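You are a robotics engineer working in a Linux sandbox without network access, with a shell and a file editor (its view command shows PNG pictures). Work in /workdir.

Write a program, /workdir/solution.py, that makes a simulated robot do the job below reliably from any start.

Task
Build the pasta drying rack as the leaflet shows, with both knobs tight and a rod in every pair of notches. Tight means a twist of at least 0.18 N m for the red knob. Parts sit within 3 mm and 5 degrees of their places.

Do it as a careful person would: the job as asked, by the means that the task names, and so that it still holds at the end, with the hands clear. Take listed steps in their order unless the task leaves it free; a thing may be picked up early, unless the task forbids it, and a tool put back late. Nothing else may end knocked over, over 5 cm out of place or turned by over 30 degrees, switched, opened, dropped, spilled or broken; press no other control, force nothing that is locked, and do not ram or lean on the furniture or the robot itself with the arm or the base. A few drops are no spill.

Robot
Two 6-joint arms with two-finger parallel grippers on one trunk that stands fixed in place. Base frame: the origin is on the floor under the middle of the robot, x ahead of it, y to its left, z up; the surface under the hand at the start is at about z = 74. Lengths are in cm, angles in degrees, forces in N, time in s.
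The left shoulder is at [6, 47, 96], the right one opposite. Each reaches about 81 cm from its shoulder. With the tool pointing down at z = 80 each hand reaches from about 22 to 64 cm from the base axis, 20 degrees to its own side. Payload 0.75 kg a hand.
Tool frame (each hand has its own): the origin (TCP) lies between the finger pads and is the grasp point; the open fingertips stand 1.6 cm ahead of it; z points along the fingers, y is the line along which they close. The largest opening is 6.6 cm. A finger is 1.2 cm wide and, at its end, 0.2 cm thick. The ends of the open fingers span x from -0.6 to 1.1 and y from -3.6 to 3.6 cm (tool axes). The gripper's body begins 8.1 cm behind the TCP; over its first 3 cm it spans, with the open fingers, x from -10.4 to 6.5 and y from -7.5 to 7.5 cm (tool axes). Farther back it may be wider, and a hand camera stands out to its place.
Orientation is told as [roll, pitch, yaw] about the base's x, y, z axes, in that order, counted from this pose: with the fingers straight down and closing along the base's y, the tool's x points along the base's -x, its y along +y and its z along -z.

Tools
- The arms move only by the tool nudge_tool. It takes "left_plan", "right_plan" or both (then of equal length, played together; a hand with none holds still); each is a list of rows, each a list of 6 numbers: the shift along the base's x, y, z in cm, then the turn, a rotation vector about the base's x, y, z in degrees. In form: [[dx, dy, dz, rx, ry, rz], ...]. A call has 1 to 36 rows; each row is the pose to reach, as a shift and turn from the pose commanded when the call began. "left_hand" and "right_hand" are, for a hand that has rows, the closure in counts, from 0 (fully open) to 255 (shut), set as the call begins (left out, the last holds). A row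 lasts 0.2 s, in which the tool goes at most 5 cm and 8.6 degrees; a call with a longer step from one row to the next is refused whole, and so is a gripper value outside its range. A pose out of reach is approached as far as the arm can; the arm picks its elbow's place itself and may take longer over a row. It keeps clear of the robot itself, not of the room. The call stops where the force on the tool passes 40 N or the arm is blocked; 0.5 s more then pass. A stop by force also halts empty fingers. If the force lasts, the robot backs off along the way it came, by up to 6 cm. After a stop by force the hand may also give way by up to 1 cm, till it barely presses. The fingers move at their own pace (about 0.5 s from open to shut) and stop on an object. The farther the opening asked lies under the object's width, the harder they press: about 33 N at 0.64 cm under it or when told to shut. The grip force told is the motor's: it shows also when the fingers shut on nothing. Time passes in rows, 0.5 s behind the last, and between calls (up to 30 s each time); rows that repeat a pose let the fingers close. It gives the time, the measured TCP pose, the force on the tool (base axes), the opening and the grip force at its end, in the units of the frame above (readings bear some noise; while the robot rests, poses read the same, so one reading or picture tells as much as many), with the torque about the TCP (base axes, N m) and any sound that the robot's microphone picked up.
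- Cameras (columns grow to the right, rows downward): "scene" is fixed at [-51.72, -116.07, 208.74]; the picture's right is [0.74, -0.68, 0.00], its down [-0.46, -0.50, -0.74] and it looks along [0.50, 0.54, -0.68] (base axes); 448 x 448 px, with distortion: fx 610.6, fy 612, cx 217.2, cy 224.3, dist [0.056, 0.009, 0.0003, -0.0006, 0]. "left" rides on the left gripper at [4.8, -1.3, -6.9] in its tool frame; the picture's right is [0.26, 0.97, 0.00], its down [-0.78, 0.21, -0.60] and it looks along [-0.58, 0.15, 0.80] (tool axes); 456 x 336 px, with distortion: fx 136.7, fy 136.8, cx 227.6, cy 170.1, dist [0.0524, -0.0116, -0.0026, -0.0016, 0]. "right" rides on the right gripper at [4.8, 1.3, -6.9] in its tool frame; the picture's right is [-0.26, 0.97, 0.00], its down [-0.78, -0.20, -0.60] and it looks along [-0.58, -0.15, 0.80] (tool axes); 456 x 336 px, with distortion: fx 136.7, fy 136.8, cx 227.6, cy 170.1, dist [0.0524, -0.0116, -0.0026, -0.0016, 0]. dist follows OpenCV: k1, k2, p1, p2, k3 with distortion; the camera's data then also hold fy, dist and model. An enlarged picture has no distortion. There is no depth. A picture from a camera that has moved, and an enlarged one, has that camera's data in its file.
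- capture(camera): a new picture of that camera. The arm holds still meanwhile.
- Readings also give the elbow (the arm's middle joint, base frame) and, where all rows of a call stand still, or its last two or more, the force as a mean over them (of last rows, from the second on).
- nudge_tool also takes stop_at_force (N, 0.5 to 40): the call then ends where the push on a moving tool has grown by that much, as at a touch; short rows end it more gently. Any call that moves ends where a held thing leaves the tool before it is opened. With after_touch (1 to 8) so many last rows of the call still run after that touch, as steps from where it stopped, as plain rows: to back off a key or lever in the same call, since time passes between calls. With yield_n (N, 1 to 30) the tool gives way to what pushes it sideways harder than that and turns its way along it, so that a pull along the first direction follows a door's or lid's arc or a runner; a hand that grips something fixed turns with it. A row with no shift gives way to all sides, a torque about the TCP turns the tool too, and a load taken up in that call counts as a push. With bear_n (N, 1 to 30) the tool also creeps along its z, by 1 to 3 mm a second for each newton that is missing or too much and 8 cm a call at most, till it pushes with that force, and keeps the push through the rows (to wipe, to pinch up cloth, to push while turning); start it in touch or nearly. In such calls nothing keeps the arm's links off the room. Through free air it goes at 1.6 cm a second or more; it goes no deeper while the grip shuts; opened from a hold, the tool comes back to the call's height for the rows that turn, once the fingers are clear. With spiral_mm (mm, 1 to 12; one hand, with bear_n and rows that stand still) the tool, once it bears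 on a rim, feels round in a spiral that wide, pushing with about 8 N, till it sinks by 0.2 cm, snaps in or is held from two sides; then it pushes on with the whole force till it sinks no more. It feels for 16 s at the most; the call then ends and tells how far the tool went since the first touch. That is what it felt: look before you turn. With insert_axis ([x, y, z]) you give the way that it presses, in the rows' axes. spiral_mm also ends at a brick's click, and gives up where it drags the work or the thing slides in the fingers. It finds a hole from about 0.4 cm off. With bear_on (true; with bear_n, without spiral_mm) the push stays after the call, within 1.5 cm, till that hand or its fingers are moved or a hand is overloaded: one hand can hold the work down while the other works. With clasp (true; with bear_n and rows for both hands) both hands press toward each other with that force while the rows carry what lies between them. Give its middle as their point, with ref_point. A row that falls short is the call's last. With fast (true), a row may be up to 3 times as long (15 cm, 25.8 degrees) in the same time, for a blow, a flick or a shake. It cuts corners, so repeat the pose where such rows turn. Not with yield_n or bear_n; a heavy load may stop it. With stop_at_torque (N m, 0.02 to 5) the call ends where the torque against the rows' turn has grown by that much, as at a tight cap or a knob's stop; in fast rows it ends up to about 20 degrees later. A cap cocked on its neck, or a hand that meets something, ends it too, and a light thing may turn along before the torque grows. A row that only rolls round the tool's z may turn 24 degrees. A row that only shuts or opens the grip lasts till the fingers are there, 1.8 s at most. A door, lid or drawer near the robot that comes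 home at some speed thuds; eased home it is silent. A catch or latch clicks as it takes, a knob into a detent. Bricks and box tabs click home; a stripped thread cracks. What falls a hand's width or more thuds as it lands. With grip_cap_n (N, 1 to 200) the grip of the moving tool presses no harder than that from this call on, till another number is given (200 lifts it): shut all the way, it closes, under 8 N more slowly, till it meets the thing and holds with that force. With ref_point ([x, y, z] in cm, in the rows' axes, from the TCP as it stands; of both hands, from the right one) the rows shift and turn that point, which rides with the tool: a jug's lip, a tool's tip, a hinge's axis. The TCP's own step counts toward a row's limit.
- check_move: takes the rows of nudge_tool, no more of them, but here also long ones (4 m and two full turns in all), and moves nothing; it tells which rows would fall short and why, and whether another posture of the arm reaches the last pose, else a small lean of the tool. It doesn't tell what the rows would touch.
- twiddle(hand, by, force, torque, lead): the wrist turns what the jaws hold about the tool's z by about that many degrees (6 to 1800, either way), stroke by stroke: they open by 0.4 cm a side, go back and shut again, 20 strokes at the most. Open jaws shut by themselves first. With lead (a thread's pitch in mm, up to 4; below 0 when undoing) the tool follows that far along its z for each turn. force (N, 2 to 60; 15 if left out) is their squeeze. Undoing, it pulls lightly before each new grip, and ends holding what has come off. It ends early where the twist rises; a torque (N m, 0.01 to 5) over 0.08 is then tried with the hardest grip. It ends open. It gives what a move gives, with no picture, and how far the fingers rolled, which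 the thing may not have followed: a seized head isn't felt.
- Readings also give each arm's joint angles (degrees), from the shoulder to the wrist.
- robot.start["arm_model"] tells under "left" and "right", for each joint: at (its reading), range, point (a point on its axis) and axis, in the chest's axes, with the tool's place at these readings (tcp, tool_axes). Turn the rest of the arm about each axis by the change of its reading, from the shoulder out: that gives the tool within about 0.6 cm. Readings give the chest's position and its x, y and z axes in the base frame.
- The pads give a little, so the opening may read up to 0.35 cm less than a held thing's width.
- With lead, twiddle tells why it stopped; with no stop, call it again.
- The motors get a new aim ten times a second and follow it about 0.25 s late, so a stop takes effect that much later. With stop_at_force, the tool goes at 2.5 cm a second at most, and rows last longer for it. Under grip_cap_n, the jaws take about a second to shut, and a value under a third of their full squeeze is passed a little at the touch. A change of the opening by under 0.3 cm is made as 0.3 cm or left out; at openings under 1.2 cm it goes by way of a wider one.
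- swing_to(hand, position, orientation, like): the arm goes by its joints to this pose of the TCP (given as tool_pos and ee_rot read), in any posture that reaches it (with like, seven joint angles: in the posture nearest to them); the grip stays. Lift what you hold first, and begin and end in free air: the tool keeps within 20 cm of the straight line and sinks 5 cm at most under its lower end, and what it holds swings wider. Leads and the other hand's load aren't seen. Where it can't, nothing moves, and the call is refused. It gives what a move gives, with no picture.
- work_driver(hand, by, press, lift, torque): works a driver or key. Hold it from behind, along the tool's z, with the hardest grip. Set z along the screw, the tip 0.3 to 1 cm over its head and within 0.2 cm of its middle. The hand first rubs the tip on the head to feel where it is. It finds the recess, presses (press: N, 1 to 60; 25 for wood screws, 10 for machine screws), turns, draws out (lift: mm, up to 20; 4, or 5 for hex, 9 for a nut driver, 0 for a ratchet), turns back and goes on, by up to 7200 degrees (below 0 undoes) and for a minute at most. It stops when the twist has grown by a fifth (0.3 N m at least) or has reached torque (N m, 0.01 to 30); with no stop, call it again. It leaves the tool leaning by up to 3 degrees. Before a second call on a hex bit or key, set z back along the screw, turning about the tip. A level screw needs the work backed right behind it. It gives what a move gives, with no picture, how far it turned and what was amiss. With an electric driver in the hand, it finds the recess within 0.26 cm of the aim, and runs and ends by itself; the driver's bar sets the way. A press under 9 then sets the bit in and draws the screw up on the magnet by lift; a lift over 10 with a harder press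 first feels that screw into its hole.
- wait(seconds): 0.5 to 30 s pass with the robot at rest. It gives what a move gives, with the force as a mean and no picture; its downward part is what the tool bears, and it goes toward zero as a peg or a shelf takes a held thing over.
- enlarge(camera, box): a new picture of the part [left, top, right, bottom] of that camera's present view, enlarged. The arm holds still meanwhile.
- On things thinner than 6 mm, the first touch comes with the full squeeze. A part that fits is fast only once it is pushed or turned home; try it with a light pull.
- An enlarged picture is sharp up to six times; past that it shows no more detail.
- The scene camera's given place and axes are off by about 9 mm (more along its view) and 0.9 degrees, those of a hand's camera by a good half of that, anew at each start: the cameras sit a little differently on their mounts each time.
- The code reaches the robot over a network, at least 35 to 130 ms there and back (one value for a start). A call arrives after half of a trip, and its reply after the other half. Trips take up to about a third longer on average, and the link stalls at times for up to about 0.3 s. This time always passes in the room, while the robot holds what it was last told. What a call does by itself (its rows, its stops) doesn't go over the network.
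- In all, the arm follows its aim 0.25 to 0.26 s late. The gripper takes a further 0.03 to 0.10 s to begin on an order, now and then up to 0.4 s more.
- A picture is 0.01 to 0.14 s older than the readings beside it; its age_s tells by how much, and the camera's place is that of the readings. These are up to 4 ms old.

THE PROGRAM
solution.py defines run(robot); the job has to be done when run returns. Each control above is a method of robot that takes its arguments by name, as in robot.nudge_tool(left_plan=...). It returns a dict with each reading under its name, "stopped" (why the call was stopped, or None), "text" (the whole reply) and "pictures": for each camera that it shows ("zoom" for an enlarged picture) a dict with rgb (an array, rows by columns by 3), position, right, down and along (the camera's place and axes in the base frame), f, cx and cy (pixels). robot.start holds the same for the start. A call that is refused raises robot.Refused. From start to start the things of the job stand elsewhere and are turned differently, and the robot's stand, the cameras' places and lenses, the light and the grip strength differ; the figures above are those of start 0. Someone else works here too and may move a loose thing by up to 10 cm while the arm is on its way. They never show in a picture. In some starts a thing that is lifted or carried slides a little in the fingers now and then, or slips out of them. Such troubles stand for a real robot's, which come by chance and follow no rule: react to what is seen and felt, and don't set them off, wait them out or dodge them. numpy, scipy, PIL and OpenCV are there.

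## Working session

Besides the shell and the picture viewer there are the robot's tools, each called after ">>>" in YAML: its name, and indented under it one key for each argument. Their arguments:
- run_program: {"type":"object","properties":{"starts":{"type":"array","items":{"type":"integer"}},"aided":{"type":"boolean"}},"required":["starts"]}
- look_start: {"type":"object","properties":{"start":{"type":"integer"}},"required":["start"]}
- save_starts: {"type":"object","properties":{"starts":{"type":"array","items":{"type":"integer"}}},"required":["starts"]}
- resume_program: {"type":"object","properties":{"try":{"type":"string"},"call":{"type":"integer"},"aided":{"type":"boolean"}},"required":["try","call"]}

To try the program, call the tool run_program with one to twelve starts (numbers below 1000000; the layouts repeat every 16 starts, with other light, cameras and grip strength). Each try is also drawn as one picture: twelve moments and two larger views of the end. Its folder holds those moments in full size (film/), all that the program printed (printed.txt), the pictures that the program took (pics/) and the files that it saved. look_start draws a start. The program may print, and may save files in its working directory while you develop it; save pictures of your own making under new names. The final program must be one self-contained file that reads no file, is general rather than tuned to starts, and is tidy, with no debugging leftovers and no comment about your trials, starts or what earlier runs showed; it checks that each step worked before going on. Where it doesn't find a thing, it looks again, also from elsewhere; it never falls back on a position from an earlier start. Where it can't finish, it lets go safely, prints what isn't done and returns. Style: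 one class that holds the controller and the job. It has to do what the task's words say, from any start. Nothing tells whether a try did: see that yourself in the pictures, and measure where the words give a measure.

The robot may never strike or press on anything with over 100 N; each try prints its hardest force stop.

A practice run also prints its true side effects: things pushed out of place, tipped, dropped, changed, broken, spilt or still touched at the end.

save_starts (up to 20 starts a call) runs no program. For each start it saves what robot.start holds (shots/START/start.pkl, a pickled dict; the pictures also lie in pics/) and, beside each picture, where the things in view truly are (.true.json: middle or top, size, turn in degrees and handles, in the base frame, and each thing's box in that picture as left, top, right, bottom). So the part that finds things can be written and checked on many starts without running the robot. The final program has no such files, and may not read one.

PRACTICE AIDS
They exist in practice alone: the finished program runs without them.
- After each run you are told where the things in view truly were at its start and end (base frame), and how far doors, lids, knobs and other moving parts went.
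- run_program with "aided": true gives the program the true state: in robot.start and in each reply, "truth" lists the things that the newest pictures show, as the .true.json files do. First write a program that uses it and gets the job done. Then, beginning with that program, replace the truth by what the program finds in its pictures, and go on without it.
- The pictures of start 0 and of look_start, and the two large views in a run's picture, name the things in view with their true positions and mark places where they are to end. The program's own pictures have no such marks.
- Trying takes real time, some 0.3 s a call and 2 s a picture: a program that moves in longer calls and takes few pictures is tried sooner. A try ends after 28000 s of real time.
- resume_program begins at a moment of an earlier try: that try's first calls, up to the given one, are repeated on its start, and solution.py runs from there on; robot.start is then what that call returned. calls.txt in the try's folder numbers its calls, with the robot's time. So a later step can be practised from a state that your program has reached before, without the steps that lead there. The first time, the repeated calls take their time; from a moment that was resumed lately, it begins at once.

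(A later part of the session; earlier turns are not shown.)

```bash
cd /workdir; wc -l src/*.py dev/*.py; cat solution.py; cat src/a_head.py src/b_init.py
```

```text
   142 src/a_head.py
    29 src/b_init.py
    69 src/b_models.py
   182 src/c_vision.py
    38 src/d_kin.py
   141 src/e_state.py
   116 src/f_motion.py
   177 src/g_plan.py
   154 src/h_survey.py
   260 src/i_grasp.py
   154 src/j_site.py
   136 src/k_job.py
     3 dev/build.py
    24 dev/col.py
    26 dev/col2.py
    70 dev/dbg.py
    31 dev/dims.py
    20 dev/dims2.py
    40 dev/dims3.py
     3 dev/ed.py
    23 dev/err1.py
    29 dev/err2.py
    32 dev/fric.py
    26 dev/grip.py
    32 dev/grip2.py
    26 dev/kin1.py
    76 dev/lib0.py
    28 dev/mock.py
    12 dev/mont.py
    14 dev/sag.py
    10 dev/t1.py
     6 dev/t2.py
    14 dev/t3.py
    14 dev/t4.py
    26 dev/tdet.py
    23 dev/util.py
   132 dev/vis0.py
  2338 total
import sys; sys.path.insert(0,'/workdir/dev')
from dbg import *
def run(robot):
    b=Dbg(robot); b.seats=b.seats[:9]
    try: b.build()
    except Exception: b.log(traceback.format_exc()); print('EXC')
    b.flush()
"""Builds the pasta drying rack: tray, uprights, bearers, knobs and rods, in the leaflet's order.

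Every part has a small 3-D model whose edges are fitted to the hand cameras' pictures. One Kalman
filter holds the poses of the parts together with the joint offsets and camera mounts of both arms,
so the arms calibrate themselves while they work. Lengths are in cm, angles in radians unless named
otherwise, and a pose is a 4x4 matrix.
"""
from types import SimpleNamespace

import cv2
import numpy as np
from scipy.linalg import eigvalsh
from scipy.sparse.csgraph import shortest_path
from scipy.spatial.transform import Rotation

HANDS = ("right", "left")
TABLE_Z, PLATFORM_X, PLATFORM_Z = 74.0, 16.5, 83.5
SHOULDER = {"right": np.array([6.0, -47.0, 96.0]), "left": np.array([6.0, 47.0, 96.0])}
UPPER_ARM, FOREARM, HAND, ELBOW_BEND = np.hypot(30, 5.955), 30.0, 20.0, np.arctan2(5.955, 30)
JOINT_LIMITS = np.radians([[-100, -60, 2, -172, -102, -172], [100, 69, 172, 172, 123, 172]])
JOINT_SIGNS = {"right": np.ones(6), "left": np.array([-1, 1, 1, -1, 1, -1])}
JOINT_STICTION = np.radians([0.12, 0.73, 0.34, 0.12, 0.2, 0.15])
JOINT_STIFFNESS = 100 * np.array([43, 265, 300, 10, 37, 10.0])  # N cm per radian
JOINT_LEVERS = np.array([45, 45, 35, 15, 20, 10])
TOOL_DOWN = np.diag([-1.0, 1.0, -1.0, 1.0])
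MAX_OPENING = 6.6
FINGERTIP = np.array([0.3, 0.0, 1.46])
APPROACH, RELEASE, SITE_LIMIT = 6.0, 1.1, 40
PICTURE = np.array([456, 336])
CELL = 1 / 3
MAP_X, MAP_Y = np.meshgrid(np.arange(14, 92, CELL), np.arange(-95, 85, CELL), indexing="ij")

PINE, WALNUT, RED, STEEL, BLACK, ANY, GREEN = range(7)

BASE_TOP, SOCKET_X, SOCKET_HALF = 2.6, 11.5, 1.03
POST_LENGTH, FOOT_TENON, HEAD_TENON, STUD = 17.0, 2.0, 1.8, 0.72
BEARER_TOP, NOTCH_FLOOR, NOTCH_HALF = 1.8, 0.9, 0.65
NOTCHES = (-11.6, -8.8, -6.0, -3.2, 3.2, 6.0, 8.8, 11.6)
ROD_RADIUS, BEAD_RADIUS, BEAD_Z = 0.5, 0.74, 13.87

# Rough hulls for keeping clear: the corners of a box, and a radius round it.
HULLS = {"base": ((-14, -6.5, 0), (14, 6.5, 2.9), 0.0), "tray": ((-9, -5, 0), (9, 5, 1.8), 0.0),
         "upright": ((-1.3, -1.3, -2), (1.3, 1.3, 19.2), 0.0), "bearer": ((-12.9, -1.3, 0), (12.9, 1.3, 1.8), 0.0),
         "knob": ((-0.4, -0.4, 1.1), (0.4, 0.4, 1.1), 1.15), "rod": ((0, 0, -14), (0, 0, 14), 0.55)}
# Fitting: the leading point, its height over the seat at first touch, how well to aim, where to look from, how to press.
FITTING = {kind: SimpleNamespace(tip=tip, entry=entry, play=play, degrees=degrees, view=view, force=force)
           for kind, tip, entry, play, degrees, view, force in (
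               ("tray", (0, 0, 0), 0.6, 0.12, 0.8, (0, 0, -2), 2),
               ("upright", (0, 0, -FOOT_TENON), FOOT_TENON, 0.08, 0.7, (0, 0, -3), 10),
               ("bearer", (0, 0, 0), HEAD_TENON + STUD, 0.08, 0.7, (0, 4, 0), 10),
               ("knob", (0, 0, 0), STUD, 0.07, 1.0, (-2.5, 0, 0), 3),
               ("rod", (0, 0, 0), 1.0, 0.1, 0.4, (0, 0, -1), 1))}
PART_COUNTS = {"base": 1, "tray": 1, "upright": 2, "bearer": 2, "knob": 2, "rod": 8}


def shift(x=0.0, y=0.0, z=0.0):
    """Pose(s) of a pure translation."""
    place = np.stack(np.broadcast_arrays(x, y, z), -1)
    pose = np.tile(np.eye(4), place.shape[:-1] + (1, 1))
    pose[..., :3, 3] = place
    return pose


def turn(axis, angle):
    """Pose(s) of a rotation about the x, y or z axis."""
    i, j = {"x": (1, 2), "y": (2, 0), "z": (0, 1)}[axis]
    pose = np.tile(np.eye(4), np.shape(angle) + (1, 1))
    pose[..., i, i] = pose[..., j, j] = np.cos(angle)
    pose[..., j, i] = np.sin(angle)
    pose[..., i, j] = -np.sin(angle)
    return pose


def spin(axis, degrees):
    return turn(axis, np.radians(degrees))


def invert(pose):
    return np.linalg.inv(pose)


def carry(pose, points):
    """Points of a frame, told in the frame that the pose(s) are given in."""
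    return points @ np.swapaxes(pose[..., :3, :3], -1, -2) + pose[..., None, :3, 3]


def to_pose(twist):
    """Pose from a shift and a rotation vector."""
    pose = shift(*twist[:3])
    pose[:3, :3] = cv2.Rodrigues(np.array(twist[3:], float))[0]
    return pose


def to_twist(pose):
    return np.r_[pose[:3, 3], Rotation.from_matrix(pose[:3, :3]).as_rotvec()]


def gap(start, end):
    """Shift and turn, in the base's axes, that lead from one pose to another."""
    return np.r_[end[:3, 3] - start[:3, 3], Rotation.from_matrix(end[:3, :3] @ start[:3, :3].T).as_rotvec()]


def advance(pose, step):
    """The pose after a shift and turn given in the base's axes."""
    moved = to_pose(step) @ pose
    moved[:3, 3] = pose[:3, 3] + step[:3]
    return moved


def adjoint(pose):
    """Matrix that takes a small twist from a frame to its parent frame."""
    matrix = np.zeros((6, 6))
    matrix[:3, :3] = matrix[3:, 3:] = pose[:3, :3]
    matrix[:3, 3:] = np.cross(pose[:3, 3], pose[:3, :3].T).T
    return matrix


def variance(shifts, degrees):
    """Covariance of a twist from the standard deviations of its shifts and turns."""
    return np.diag(np.r_[np.broadcast_to(shifts, 3), np.radians(np.broadcast_to(degrees, 3))] ** 2)


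def upright_tool(x, y, z, yaw=0.0, lean=0.0):
    """Pose(s) of a tool that points down, turned by `yaw` and leaning forward by `lean` degrees."""
    return shift(x, y, z) @ spin("z", yaw) @ spin("y", -np.asarray(lean)) @ TOOL_DOWN


def ramp(value, zero, one):
    return np.clip((value - zero) / (one - zero), 0, 1)


# How each part shows from above: material, half length, half width, and the ways it can lie on the table.
LYING = {"base": (PINE, 14, 6.5, [np.eye(4)]), "tray": (STEEL, 9, 5, [np.eye(4)]),
         "upright": (PINE, 10.3, 1.3, [shift(z=1.3) @ spin("y", a) @ shift(z=-z) for a in (90, -90) for z in (7.5, 9.2)]),
         "bearer": (WALNUT, 12.9, 1.3, [np.eye(4)]),
         "knob": (RED, 1.4, 1.4, [np.eye(4)]),
         "rod": (PINE, 14.6, 0.5, [shift(z=1.3) @ spin("y", 90)])}
SYMMETRY = {kind: spin("z", np.arange(0, 360, step))
            for kind, step in dict(base=180, tray=180, upright=90, bearer=180, knob=30, rod=30).items()}
SYMMETRY["rod"] = np.vstack([SYMMETRY["rod"], spin("x", 180) @ SYMMETRY["rod"]])


class RackBuilder:
    """Finds the parts, plans and drives both arms, and does the job."""

    def __init__(self, robot):
        self.robot = robot
        self.random = np.random.default_rng(1)
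        self.shapes = self.part_shapes()
        self.grasps = self.part_grasps()
        self.things, self.cov = [], np.zeros((0, 0))
        self.right, self.left = self.arms = [self.add(name, "arm") for name in HANDS]
        for arm in self.arms:
            arm.bias, arm.lag, arm.trim, arm.load = np.zeros(6), np.zeros(6), np.zeros(6), None
            arm.green = (-0.27, -0.15, 105.0)
            self.cov[arm.slot, arm.slot] = np.diag(np.radians([0.7, 0.3, 0.3, 2.2, 2.2, 2.2]) ** 2)
        self.note(robot.start)
        for arm in self.arms:
            arm.aim = arm.joints + self.sag(arm, arm.joints)
            picture = robot.start["pictures"][arm.name]
            axes = Rotation.from_matrix(np.column_stack([picture[key] for key in ("right", "down", "along")]))
            place = to_pose(np.r_[picture["position"], axes.as_rotvec()])
            arm.lens = SimpleNamespace(focal=picture["f"], centre=np.array([picture["cx"], picture["cy"]]))
            arm.camera = self.add(f"{arm.name} camera", "camera")
            self.put(arm.camera, arm, invert(self.where(arm)) @ place, 0.4, 0.6)
        self.parts = [self.add(f"{kind} {i + 1}", kind) for kind, count in PART_COUNTS.items() for i in range(count)]
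        self.base = self.parts[0]
        self.seats = self.rack_seats()
        self.table = self.to_rest = self.to_leaflet = None
        self.reserved = np.zeros(MAP_X.shape, bool)
```

```bash
cd /workdir; cat src/k_job.py src/f_motion.py; cat dev/dbg.py; cat dev/lg.sh
```

```text
    # ------------------------------------------------------------------ fitting the parts

    def target(self, seat):
        """Where a seat truly is, by the measured poses of the parts that it rests on."""
        poses = [self.where(on.part) @ invert(on.pose) @ seat.pose for on in seat.on]
        if len(poses) == 1:
            return poses[0]
        a, b = (poses[0] @ shift(z=SOCKET_X))[:3, 3], (poses[1] @ shift(z=-SOCKET_X))[:3, 3]
        return advance(poses[0], np.r_[(a + b) / 2 - poses[0][:3, 3], np.cross(poses[0][:3, 2], (a - b) / np.linalg.norm(a - b))])

    def built(self):
        """The parts of the rack so far, lowest first."""
        return [self.base] + [seat.part for seat in self.seats if seat.part]

    def look_at_seat(self, seat):
        """Measures the held part and what it is to rest on, in one picture."""
        view = self.in_hand(self.right)
        self.loosen(self.base, (0.04, 0.04, 0.002), (0.03, 0.03, 0.15))
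        seen = {part.name: self.measure(view, part) for part in self.built()[::-1] if part.kind != "rod"}
        return any(seen[on.part.name] for on in seat.on)

    def hover(self, seat, height, offset=(0, 0, 0)):
        """The tool's pose with the held part some height over its seat."""
        return shift(z=height) @ self.target(seat) @ invert(self.right.load.pose) @ shift(*offset)

    def push(self, arm, point, force):
        """Presses down with a force at a point of the tool, then eases off."""
        aim = arm.aim
        lead = self.give(arm, arm.joints, point, (0, 0, -force))
        self.play(arm, [aim + lead * share for share in (0.33, 0.67, 1, 1)])
        self.play(arm, [aim])

    def lower_into(self, seat):
        """Lines the held part up over its seat and lowers it. Tells whether it went all the way down."""
        arm, part, way = self.right, self.right.load, FITTING[seat.kind]
        tip = carry(part.pose, np.array([way.tip]))[0]
        for last in (False, True):
            self.settle(arm, self.hover(seat, way.entry + 0.6), tip, (way.play, way.play, 0.3), way.degrees, 2 + 2 * last)
            if not last:
                self.look_at_seat(seat)
        for height in (way.entry - 0.6, 0):
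            self.glide(arm, self.hover(seat, height - 0.1), 0.25, free=False)
            if gap(self.hover(seat, height), self.where(arm))[2] > 0.3:
                self.push(arm, tip, way.force / 2)
            if gap(self.hover(seat, height), self.where(arm))[2] > 0.3:
                return False
        self.push(arm, tip, way.force)
        return True

    def fit_part(self, seat):
        """Puts the part in the right hand into its seat and lets go."""
        arm, part, way = self.right, self.right.load, FITTING[seat.kind]
        cost, joints, symmetry = self.placings(arm, seat.kind, self.target(seat), invert(part.pose)[None], self.obstacles())
        if not np.isfinite(cost[0]):
            raise RuntimeError(f"{part.name} can't be fitted as it is held")
        self.reframe(part, invert(symmetry[0]))
        self.withdraw(self.left)
        self.travel(arm, joints[0])
        for _ in range(4):
            views = [self.hover(seat, way.entry + 1.2, np.multiply(way.view, (1, side, 1))) for side in (1, -1)]
            self.glide(arm, min(views, key=lambda pose: np.linalg.norm(pose[:3, 3] - SHOULDER["right"])))
            if not self.look_at_seat(seat):
                self.mislay(self.base, "is not where it was")
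            if self.lower_into(seat):
                break
            self.raise_by(arm, way.entry + 1)
        else:
            raise RuntimeError(f"{part.name} does not go in")
        self.put(part, seat.on[0].part, invert(self.where(seat.on[0].part)) @ self.target(seat), 0.15, 1)
        seat.part, part.seat = part, seat
        if seat.kind == "knob":
            arm.load = None
            self.tighten(seat)
        self.release(arm)
        self.check(self.photograph(arm), seat)

    def check(self, view, seat):
        """Takes a part off the list of those fitted if a picture shows that it is not in its seat."""
        part = seat.part
        seen = self.track(view, part, 0.05, 0.3)
        miss = gap(self.target(seat), self.where(part))
        tilt = np.linalg.norm(np.cross(miss[3:], self.where(part)[:3, 2]) if seat.kind in ("rod", "knob") else miss[3:])
        if seen is False or np.linalg.norm(miss[:3] * (1, 1, 1)) > 0.45 or tilt > 0.06:
            self.attach(part, None)
            seat.part, part.seat, part.lost = None, None, not seen
            raise RuntimeError(f"{part.name} is not in its seat")

    def tighten(self, seat):
        for _ in range(4):
            reply = self.call("twiddle", hand="right", by=1080, force=20, torque=0.26, lead=1.0)
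            self.right.aim = self.right.joints + self.sag(self.right, self.right.joints) + self.right.lag
            if reply["stopped"]:
                break

    def fill(self, seat):
        """Fetches the handiest part of a seat's kind and fits it."""
        site = self.where(self.base)
        loose = [part for part in self.parts if part.kind == seat.kind and not part.seat and not part.lost]

        def effort(part):
            self.level(part)
            if part.parent in self.arms:
                return -1
            return min(self.pickings(arm, part.kind, self.where(part), self.obstacles(part)).min() for arm in self.arms)

        if not loose:
            raise RuntimeError(f"no loose {seat.kind} is in sight")
        part = min(loose, key=effort)
        self.fetch(part, self.wanted(seat, self.target(seat), self.obstacles(part)), site)
        self.fit_part(seat)

    # ------------------------------------------------------------------ the job

    def recover(self, attempt):
        """Gets both hands clear after a setback and, if a part is missing, searches the table."""
        for arm in self.arms:
            self.withdraw(arm)
        if any(part.lost for part in self.parts):
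            self.take_stock(self.survey(offset=(0, 4, -3)[attempt % 3]))

    def build(self):
        self.take_stock(self.survey(), first=True)
        for attempt in range(6):
            try:
                if attempt or any(part.lost for part in self.parts):
                    self.recover(attempt)
                if not any(seat.part for seat in self.seats):
                    self.prepare_site()
                for seat in self.seats:
                    if not seat.part:
                        self.fill(seat)
                break
            except RuntimeError as setback:
                self.setback(setback)
        for arm in self.arms:
            self.withdraw(arm)
    # ------------------------------------------------------------------ driving the arms

    def call(self, tool, **arguments):
        reply = getattr(self.robot, tool)(**arguments)
        if "time" in reply:
            self.note(reply)
        return reply

    def note(self, reply):
        """Takes in the readings; the coarse joint angles are refined by the tool's pose."""
        weights = np.diag([100, 100, 100, 700, 700, 700.0]) ** 2
        for arm in self.arms:
            rotation = Rotation.from_euler("xyz", reply[f"{arm.name}_ee_rot"], degrees=True).as_rotvec()
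            pose = to_pose(np.r_[reply[f"{arm.name}_tool_pos"], rotation]) @ TOOL_DOWN
            joints = np.radians(np.delete(reply[f"{arm.name}_joint angles"], 2)) * JOINT_SIGNS[arm.name]
            slope = self.joint_twists(arm.name, joints, pose)
            miss = to_twist(invert(self.forward(arm.name, joints)) @ pose)
            arm.joints = joints + np.linalg.solve(slope.T @ weights @ slope + 1e6 * np.eye(6), slope.T @ weights @ miss)
            arm.opening = reply[f"{arm.name}_opening"]
            arm.shape = self.finger_shape(arm.opening)

    def give(self, arm, joints, point, force):
        """How far the aim of the soft joints must lead for the tool to push with a force at one of its points."""
        frame = shift(*carry(self.forward(arm.name, joints), np.array([point]))[0])
        return self.joint_twists(arm.name, joints, frame)[:3].T @ force / JOINT_STIFFNESS

    def sag(self, arm, joints):
        return self.give(arm, joints, (0, 0, -12), (0, 0, 10)) * (0, 1.08, 0.8, 0, 0, 0)

    def play(self, arm, aims, **options):
        """Sends joint aims as rows. Tells whether all were played; if not, takes up where the arm is."""
        poses = [self.forward(arm.name, arm.aim)]
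        for before, aim in zip([arm.aim, *aims], aims):
            step = gap(poses[-1], self.forward(arm.name, aim))
            count = int(max(np.linalg.norm(step[:3]) / 4.7, np.degrees(np.linalg.norm(step[3:])) / 8.2)) + 1
            poses += list(self.forward(arm.name, np.linspace(before, aim, count + 1)[1:]))
        for first in range(0, len(poses) - 1, 36):
            rows = np.array([gap(poses[first], pose) for pose in poses[first + 1:first + 37]])
            rows[:, 3:] = np.degrees(rows[:, 3:])
            reply = self.call("nudge_tool", **{f"{arm.name}_plan": rows.round(4).tolist()}, **options)
            short = reply["stopped"] or "out of reach" in reply["text"]
            if short:
                arm.aim = arm.joints + (0 if reply["stopped"] else self.sag(arm, arm.joints))
                arm.trim = np.zeros(6)
                break
        else:
            arm.aim = aims[-1]
        for each in self.arms:
            if each.load and each.opening < 0.1:
                self.drop(each)
        return not short

    def drop(self, arm):
        """Notes that a hand has lost its load."""
        part, arm.load = arm.load, None
        self.attach(part, None)
        part.lost = True
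        raise RuntimeError(f"{part.name} slipped out of the {arm.name} hand")

    def drive(self, arm, path, pace=1.0, free=True, **options):
        """Follows true joint waypoints, leading each joint by its sag and stiction. `free` means out of touch."""
        path = np.vstack([arm.joints, np.array(path) - arm.bias])
        path = np.vstack([path[:1]] + [np.linspace(a, b, 4)[1:] for a, b in zip(path, path[1:])])
        poses = self.forward(arm.name, path)
        effort = np.r_[0, np.cumsum(np.max([np.linalg.norm(np.diff(poses[:, :3, 3], axis=0), axis=1) / 4.2,
                                            np.linalg.norm(np.diff(poses[:, :3, :3], axis=0), axis=(1, 2)) / 0.19,
                                            np.abs(np.diff(path, axis=0)).max(1) / 0.17], 0) / pace + 1e-9)]
        steps = np.ones(int(effort[-1] + 1.6))
        steps[-1] = 0.4
        marks = np.cumsum(steps) / steps.sum() * effort[-1]
        aims, before = [], arm.joints
        for joints in np.column_stack([np.interp(marks, effort, column) for column in path.T]):
            arm.lag = np.where(np.abs(joints - before) > 0.0005, np.sign(joints - before) * JOINT_STICTION, arm.lag)
            aims.append(joints + self.sag(arm, joints) + arm.lag + arm.trim)
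            before = joints
        arrived = self.play(arm, aims, **options)
        if arrived and free:
            arm.trim = np.clip(arm.trim + before - arm.joints, -0.03, 0.03)
        walk = np.abs(np.diff(path, axis=0)).sum(0).clip(0, 1)
        self.cov[arm.slot, arm.slot] += np.diag(walk * np.radians(0.03) ** 2)
        return arrived

    def glide(self, arm, goal, pace=0.5, **options):
        """Moves the tool along a straight line to a true pose."""
        start, path = self.where(arm), [arm.joints + arm.bias]
        step = gap(start, goal)
        for share in np.linspace(0, 1, 2 + int(np.linalg.norm(step[:3]) / 1.5 + 6 * np.linalg.norm(step[3:])))[1:]:
            pose, joints = advance(start, share * step), path[-1]
            for _ in range(3):
                slope = self.joint_twists(arm.name, joints, pose) * [[1], [1], [1], [15], [15], [15]]
                miss = to_twist(invert(self.forward(arm.name, joints)) @ pose) * [1, 1, 1, 15, 15, 15]
                joints = joints + np.linalg.solve(slope.T @ slope + 2 * np.eye(6), slope.T @ miss)
            path.append(joints)
        return self.drive(arm, path[1:], pace, **options)

    def raise_by(self, arm, height, pace=0.5, **options):
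        return self.glide(arm, shift(z=height) @ self.where(arm), pace, **options)

    def settle(self, arm, goal, point=FINGERTIP, tolerance=(0.08, 0.08, 0.25), degrees=0.7, tries=4):
        """Corrects the tool until a point of it is within tolerance of where the goal pose puts it."""
        lever = shift(*point)
        for attempt in range(tries + 1):
            miss = gap(self.where(arm) @ lever, goal @ lever)
            if (np.abs(miss[:3]) < tolerance).all() and np.degrees(np.linalg.norm(miss[3:])) < degrees:
                return True
            if attempt == tries or not self.glide(arm, goal, 0.4):
                return False

    @staticmethod
    def counts(opening):
        return int(np.clip(round((MAX_OPENING - opening) * 255 / MAX_OPENING), 0, 255))

    def set_fingers(self, arm, opening):
        """Opens the fingers to a width, or shuts them hard for 0."""
        self.play(arm, [arm.aim], **{f"{arm.name}_hand": self.counts(opening)})

import os; os.environ['OMP_NUM_THREADS']=os.environ['OPENBLAS_NUM_THREADS']='1'
import sys; sys.path[:0]=['/workdir','/workdir/dev']
from rack import *
import pickle,time,traceback
np.set_printoptions(linewidth=220,suppress=True,precision=2)
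cv2.setNumThreads(1)
def tw(t): return np.r_[t[:3],np.degrees(t[3:])]
class Dbg(RackBuilder):
    n=0; t=0; npic=0; logf=None; cur=None; truth=None
    def log(s,*a):
        if s.logf is None: s.logf=open('log.txt','a')
        print(f'[{s.n} {s.t:.0f}s]',*a,file=s.logf,flush=True)
    def call(s,tool,**k):
        s.n+=1; r=super().call(tool,**k); s.last=r
        if 'time' in r: s.t=r['time']
        if r.get('truth'): s.truth=r['truth']
        extra=[l for l in r['text'].split('\n') if not l.startswith(('left_','right_','chest','time','right joints','left joints','stops so'))] if tool!='enlarge' else []
        if extra: s.log('REPLY',tool,extra)
        return r
    def flush(s):
        if s.cur is not None: cv2.imwrite(f'v{s.cur.id:03d}.jpg',s.cur.canvas[...,::-1],[1,88]); s.cur=None
    def photograph(s,arm,points=None):
        s.flush(); v=super().photograph(arm,points); s.npic+=1; v.id=s.npic; v.canvas=np.clip(255*(v.image/255)**0.8,0,255).astype(np.uint8); s.cur=v
        with open('views.pkl','ab') as fh: pickle.dump((v.id,v.arm.name,v.image.round().astype(np.uint8),v.green,v.focal,v.centre,v.joints,s.cov.astype(np.float32),[(x.pose,x.parent and x.parent.name,x.lost,getattr(x,'bias',None),getattr(x,'opening',None)) for x in s.things]),fh)
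        cv2.putText(v.canvas,f'{v.id} c{s.n}',(3,12),0,0.45,(255,255,0)); return v
    def accept(s,view,thing,f):
        before=s.relation(thing,view.arm.camera,view)[0]; ok=super().accept(view,thing,f)
        if f is not None:
            s.log('  v',view.id,thing.name,'OK' if ok else 'BAD',f'q={f.quality:.2f}/{f.weakest:.2f} n={f.count}','d',tw(to_twist(invert(before)@f.pose)))
            for q,w in zip(s.project(view,carry(f.pose,f.edges.points)),f.weight): cv2.circle(view.canvas,(int(q[0]*8),int(q[1]*8)),6,(0,255,255) if w>0.4 else (255,0,0),-1,cv2.LINE_AA,3)
            if view is not s.cur: s.flush(); s.cur=view
        return ok
    def drive(s,arm,path,*a,**k):
        t=s.t; ok=super().drive(arm,path,*a,**k)
        s.log(' drive',arm.name,len(path),f'{s.t-t:.1f}s','' if ok else 'FAILED','at',s.where(arm)[:3,3],'miss',tw(gap(s.where(arm),s.forward(arm.name,path[-1]))),'q',np.degrees(path[-1]-arm.joints-arm.bias),'F',s.last[arm.name+'_wrist_force'],'o',arm.opening)
        return ok
    def lower_into(s,seat):
        ok=super().lower_into(seat); s.log('LOWERED',ok,tw(gap(s.target(seat),s.where(s.right.load)))); return ok
    def settle(s,arm,goal,point=FINGERTIP,*a,**k):
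        ok=super().settle(arm,goal,point,*a,**k); s.log(' settled',ok,tw(gap(s.where(arm)@shift(*point),goal@shift(*point)))); return ok
    def push(s,arm,point,force):
        super().push(arm,point,force); s.log(' pushed',force,s.where(arm)[:3,3],s.last[arm.name+'_wrist_force'])
    def fill(s,seat):
        s.log('FILL',seat.kind); super().fill(seat); s.log('FILLED',seat.part.name,tw(gap(s.target(seat),s.where(seat.part)))); s.dump(f'f{sum(x.part is not None for x in s.seats):02d}.pkl')
    def close_on(s,arm,part,index):
        s.log('GRASP',arm.name,part.name,index); super().close_on(arm,part,index); s.log(' gripped',arm.opening)
    def lay_down(s,arm,pose,j):
        s.log('LAY',arm.name,arm.load.name,pose[:3,3]); super().lay_down(arm,pose,j)
    def slide_base(s,site):
        s.log('SLIDE',tw(to_twist(site))); super().slide_base(site); s.log('SLID',tw(gap(site,s.where(s.base))))
    def prepare_site(s):
        super().prepare_site(); s.dump('f00.pkl')
    def setback(s,e): s.log('SETBACK',e,[f.name for f in traceback.extract_tb(e.__traceback__) if 'rack' in f.filename]); print(s.n,e)
    def take_stock(s,views,first=False):
        super().take_stock(views,first); s.report(); s.dump('stock.pkl' if first else f'stock{s.n}.pkl')
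    def report(s):
        for a in s.arms: s.log(a.name,'bias',np.degrees(a.bias),'sd',np.degrees(np.sqrt(np.diag(s.cov)[a.slot])),'cam',a.camera.pose[:3,3])
        for p in s.parts:
            W=s.where(p); ax=W[:3,2 if p.kind in('rod','upright') else 0]
            s.log(p.name,'LOST' if p.lost else '',s.middle(p),round(np.degrees(np.arctan2(ax[1],ax[0])),1),'on',p.parent and p.parent.name)
    def dump(s,name,**extra):
        d={k:v for k,v in s.__dict__.items() if k not in('robot','logf','cur','shapes','grasps','last','lastfit')}; d['extra']=extra
        pickle.dump(d,open(name,'wb')); s.log('DUMP',name,'call',s.n)
    @classmethod
    def load(c,name,robot=None):
        s=c.__new__(c); s.__dict__.update(pickle.load(open(name,'rb'))); s.robot=robot; s.shapes=s.part_shapes(); s.grasps=s.part_grasps()
        if not hasattr(s,'seats'): s.base=s.parts[0]; s.seats=s.rack_seats(); s.reserved=np.zeros(MAP_X.shape,bool)
        for p in s.parts: p.shape=s.shapes[p.kind]
        if robot: s.last=robot.start; s.note(robot.start)
        return s
#!/bin/bash
# lg.sh run_start [from-regex] [to-regex]: compact log
sed -n "/${2:-DUMP}/,/${3:-ZZZZ}/p" /workdir/runs/$1/log.txt | grep -v 'out of sight' | sed 's/  */ /g; s/ q \[[^]]*\]//; s/\[ /[/g; s/ \]/]/g' | cut -c1-${W:-150}
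```

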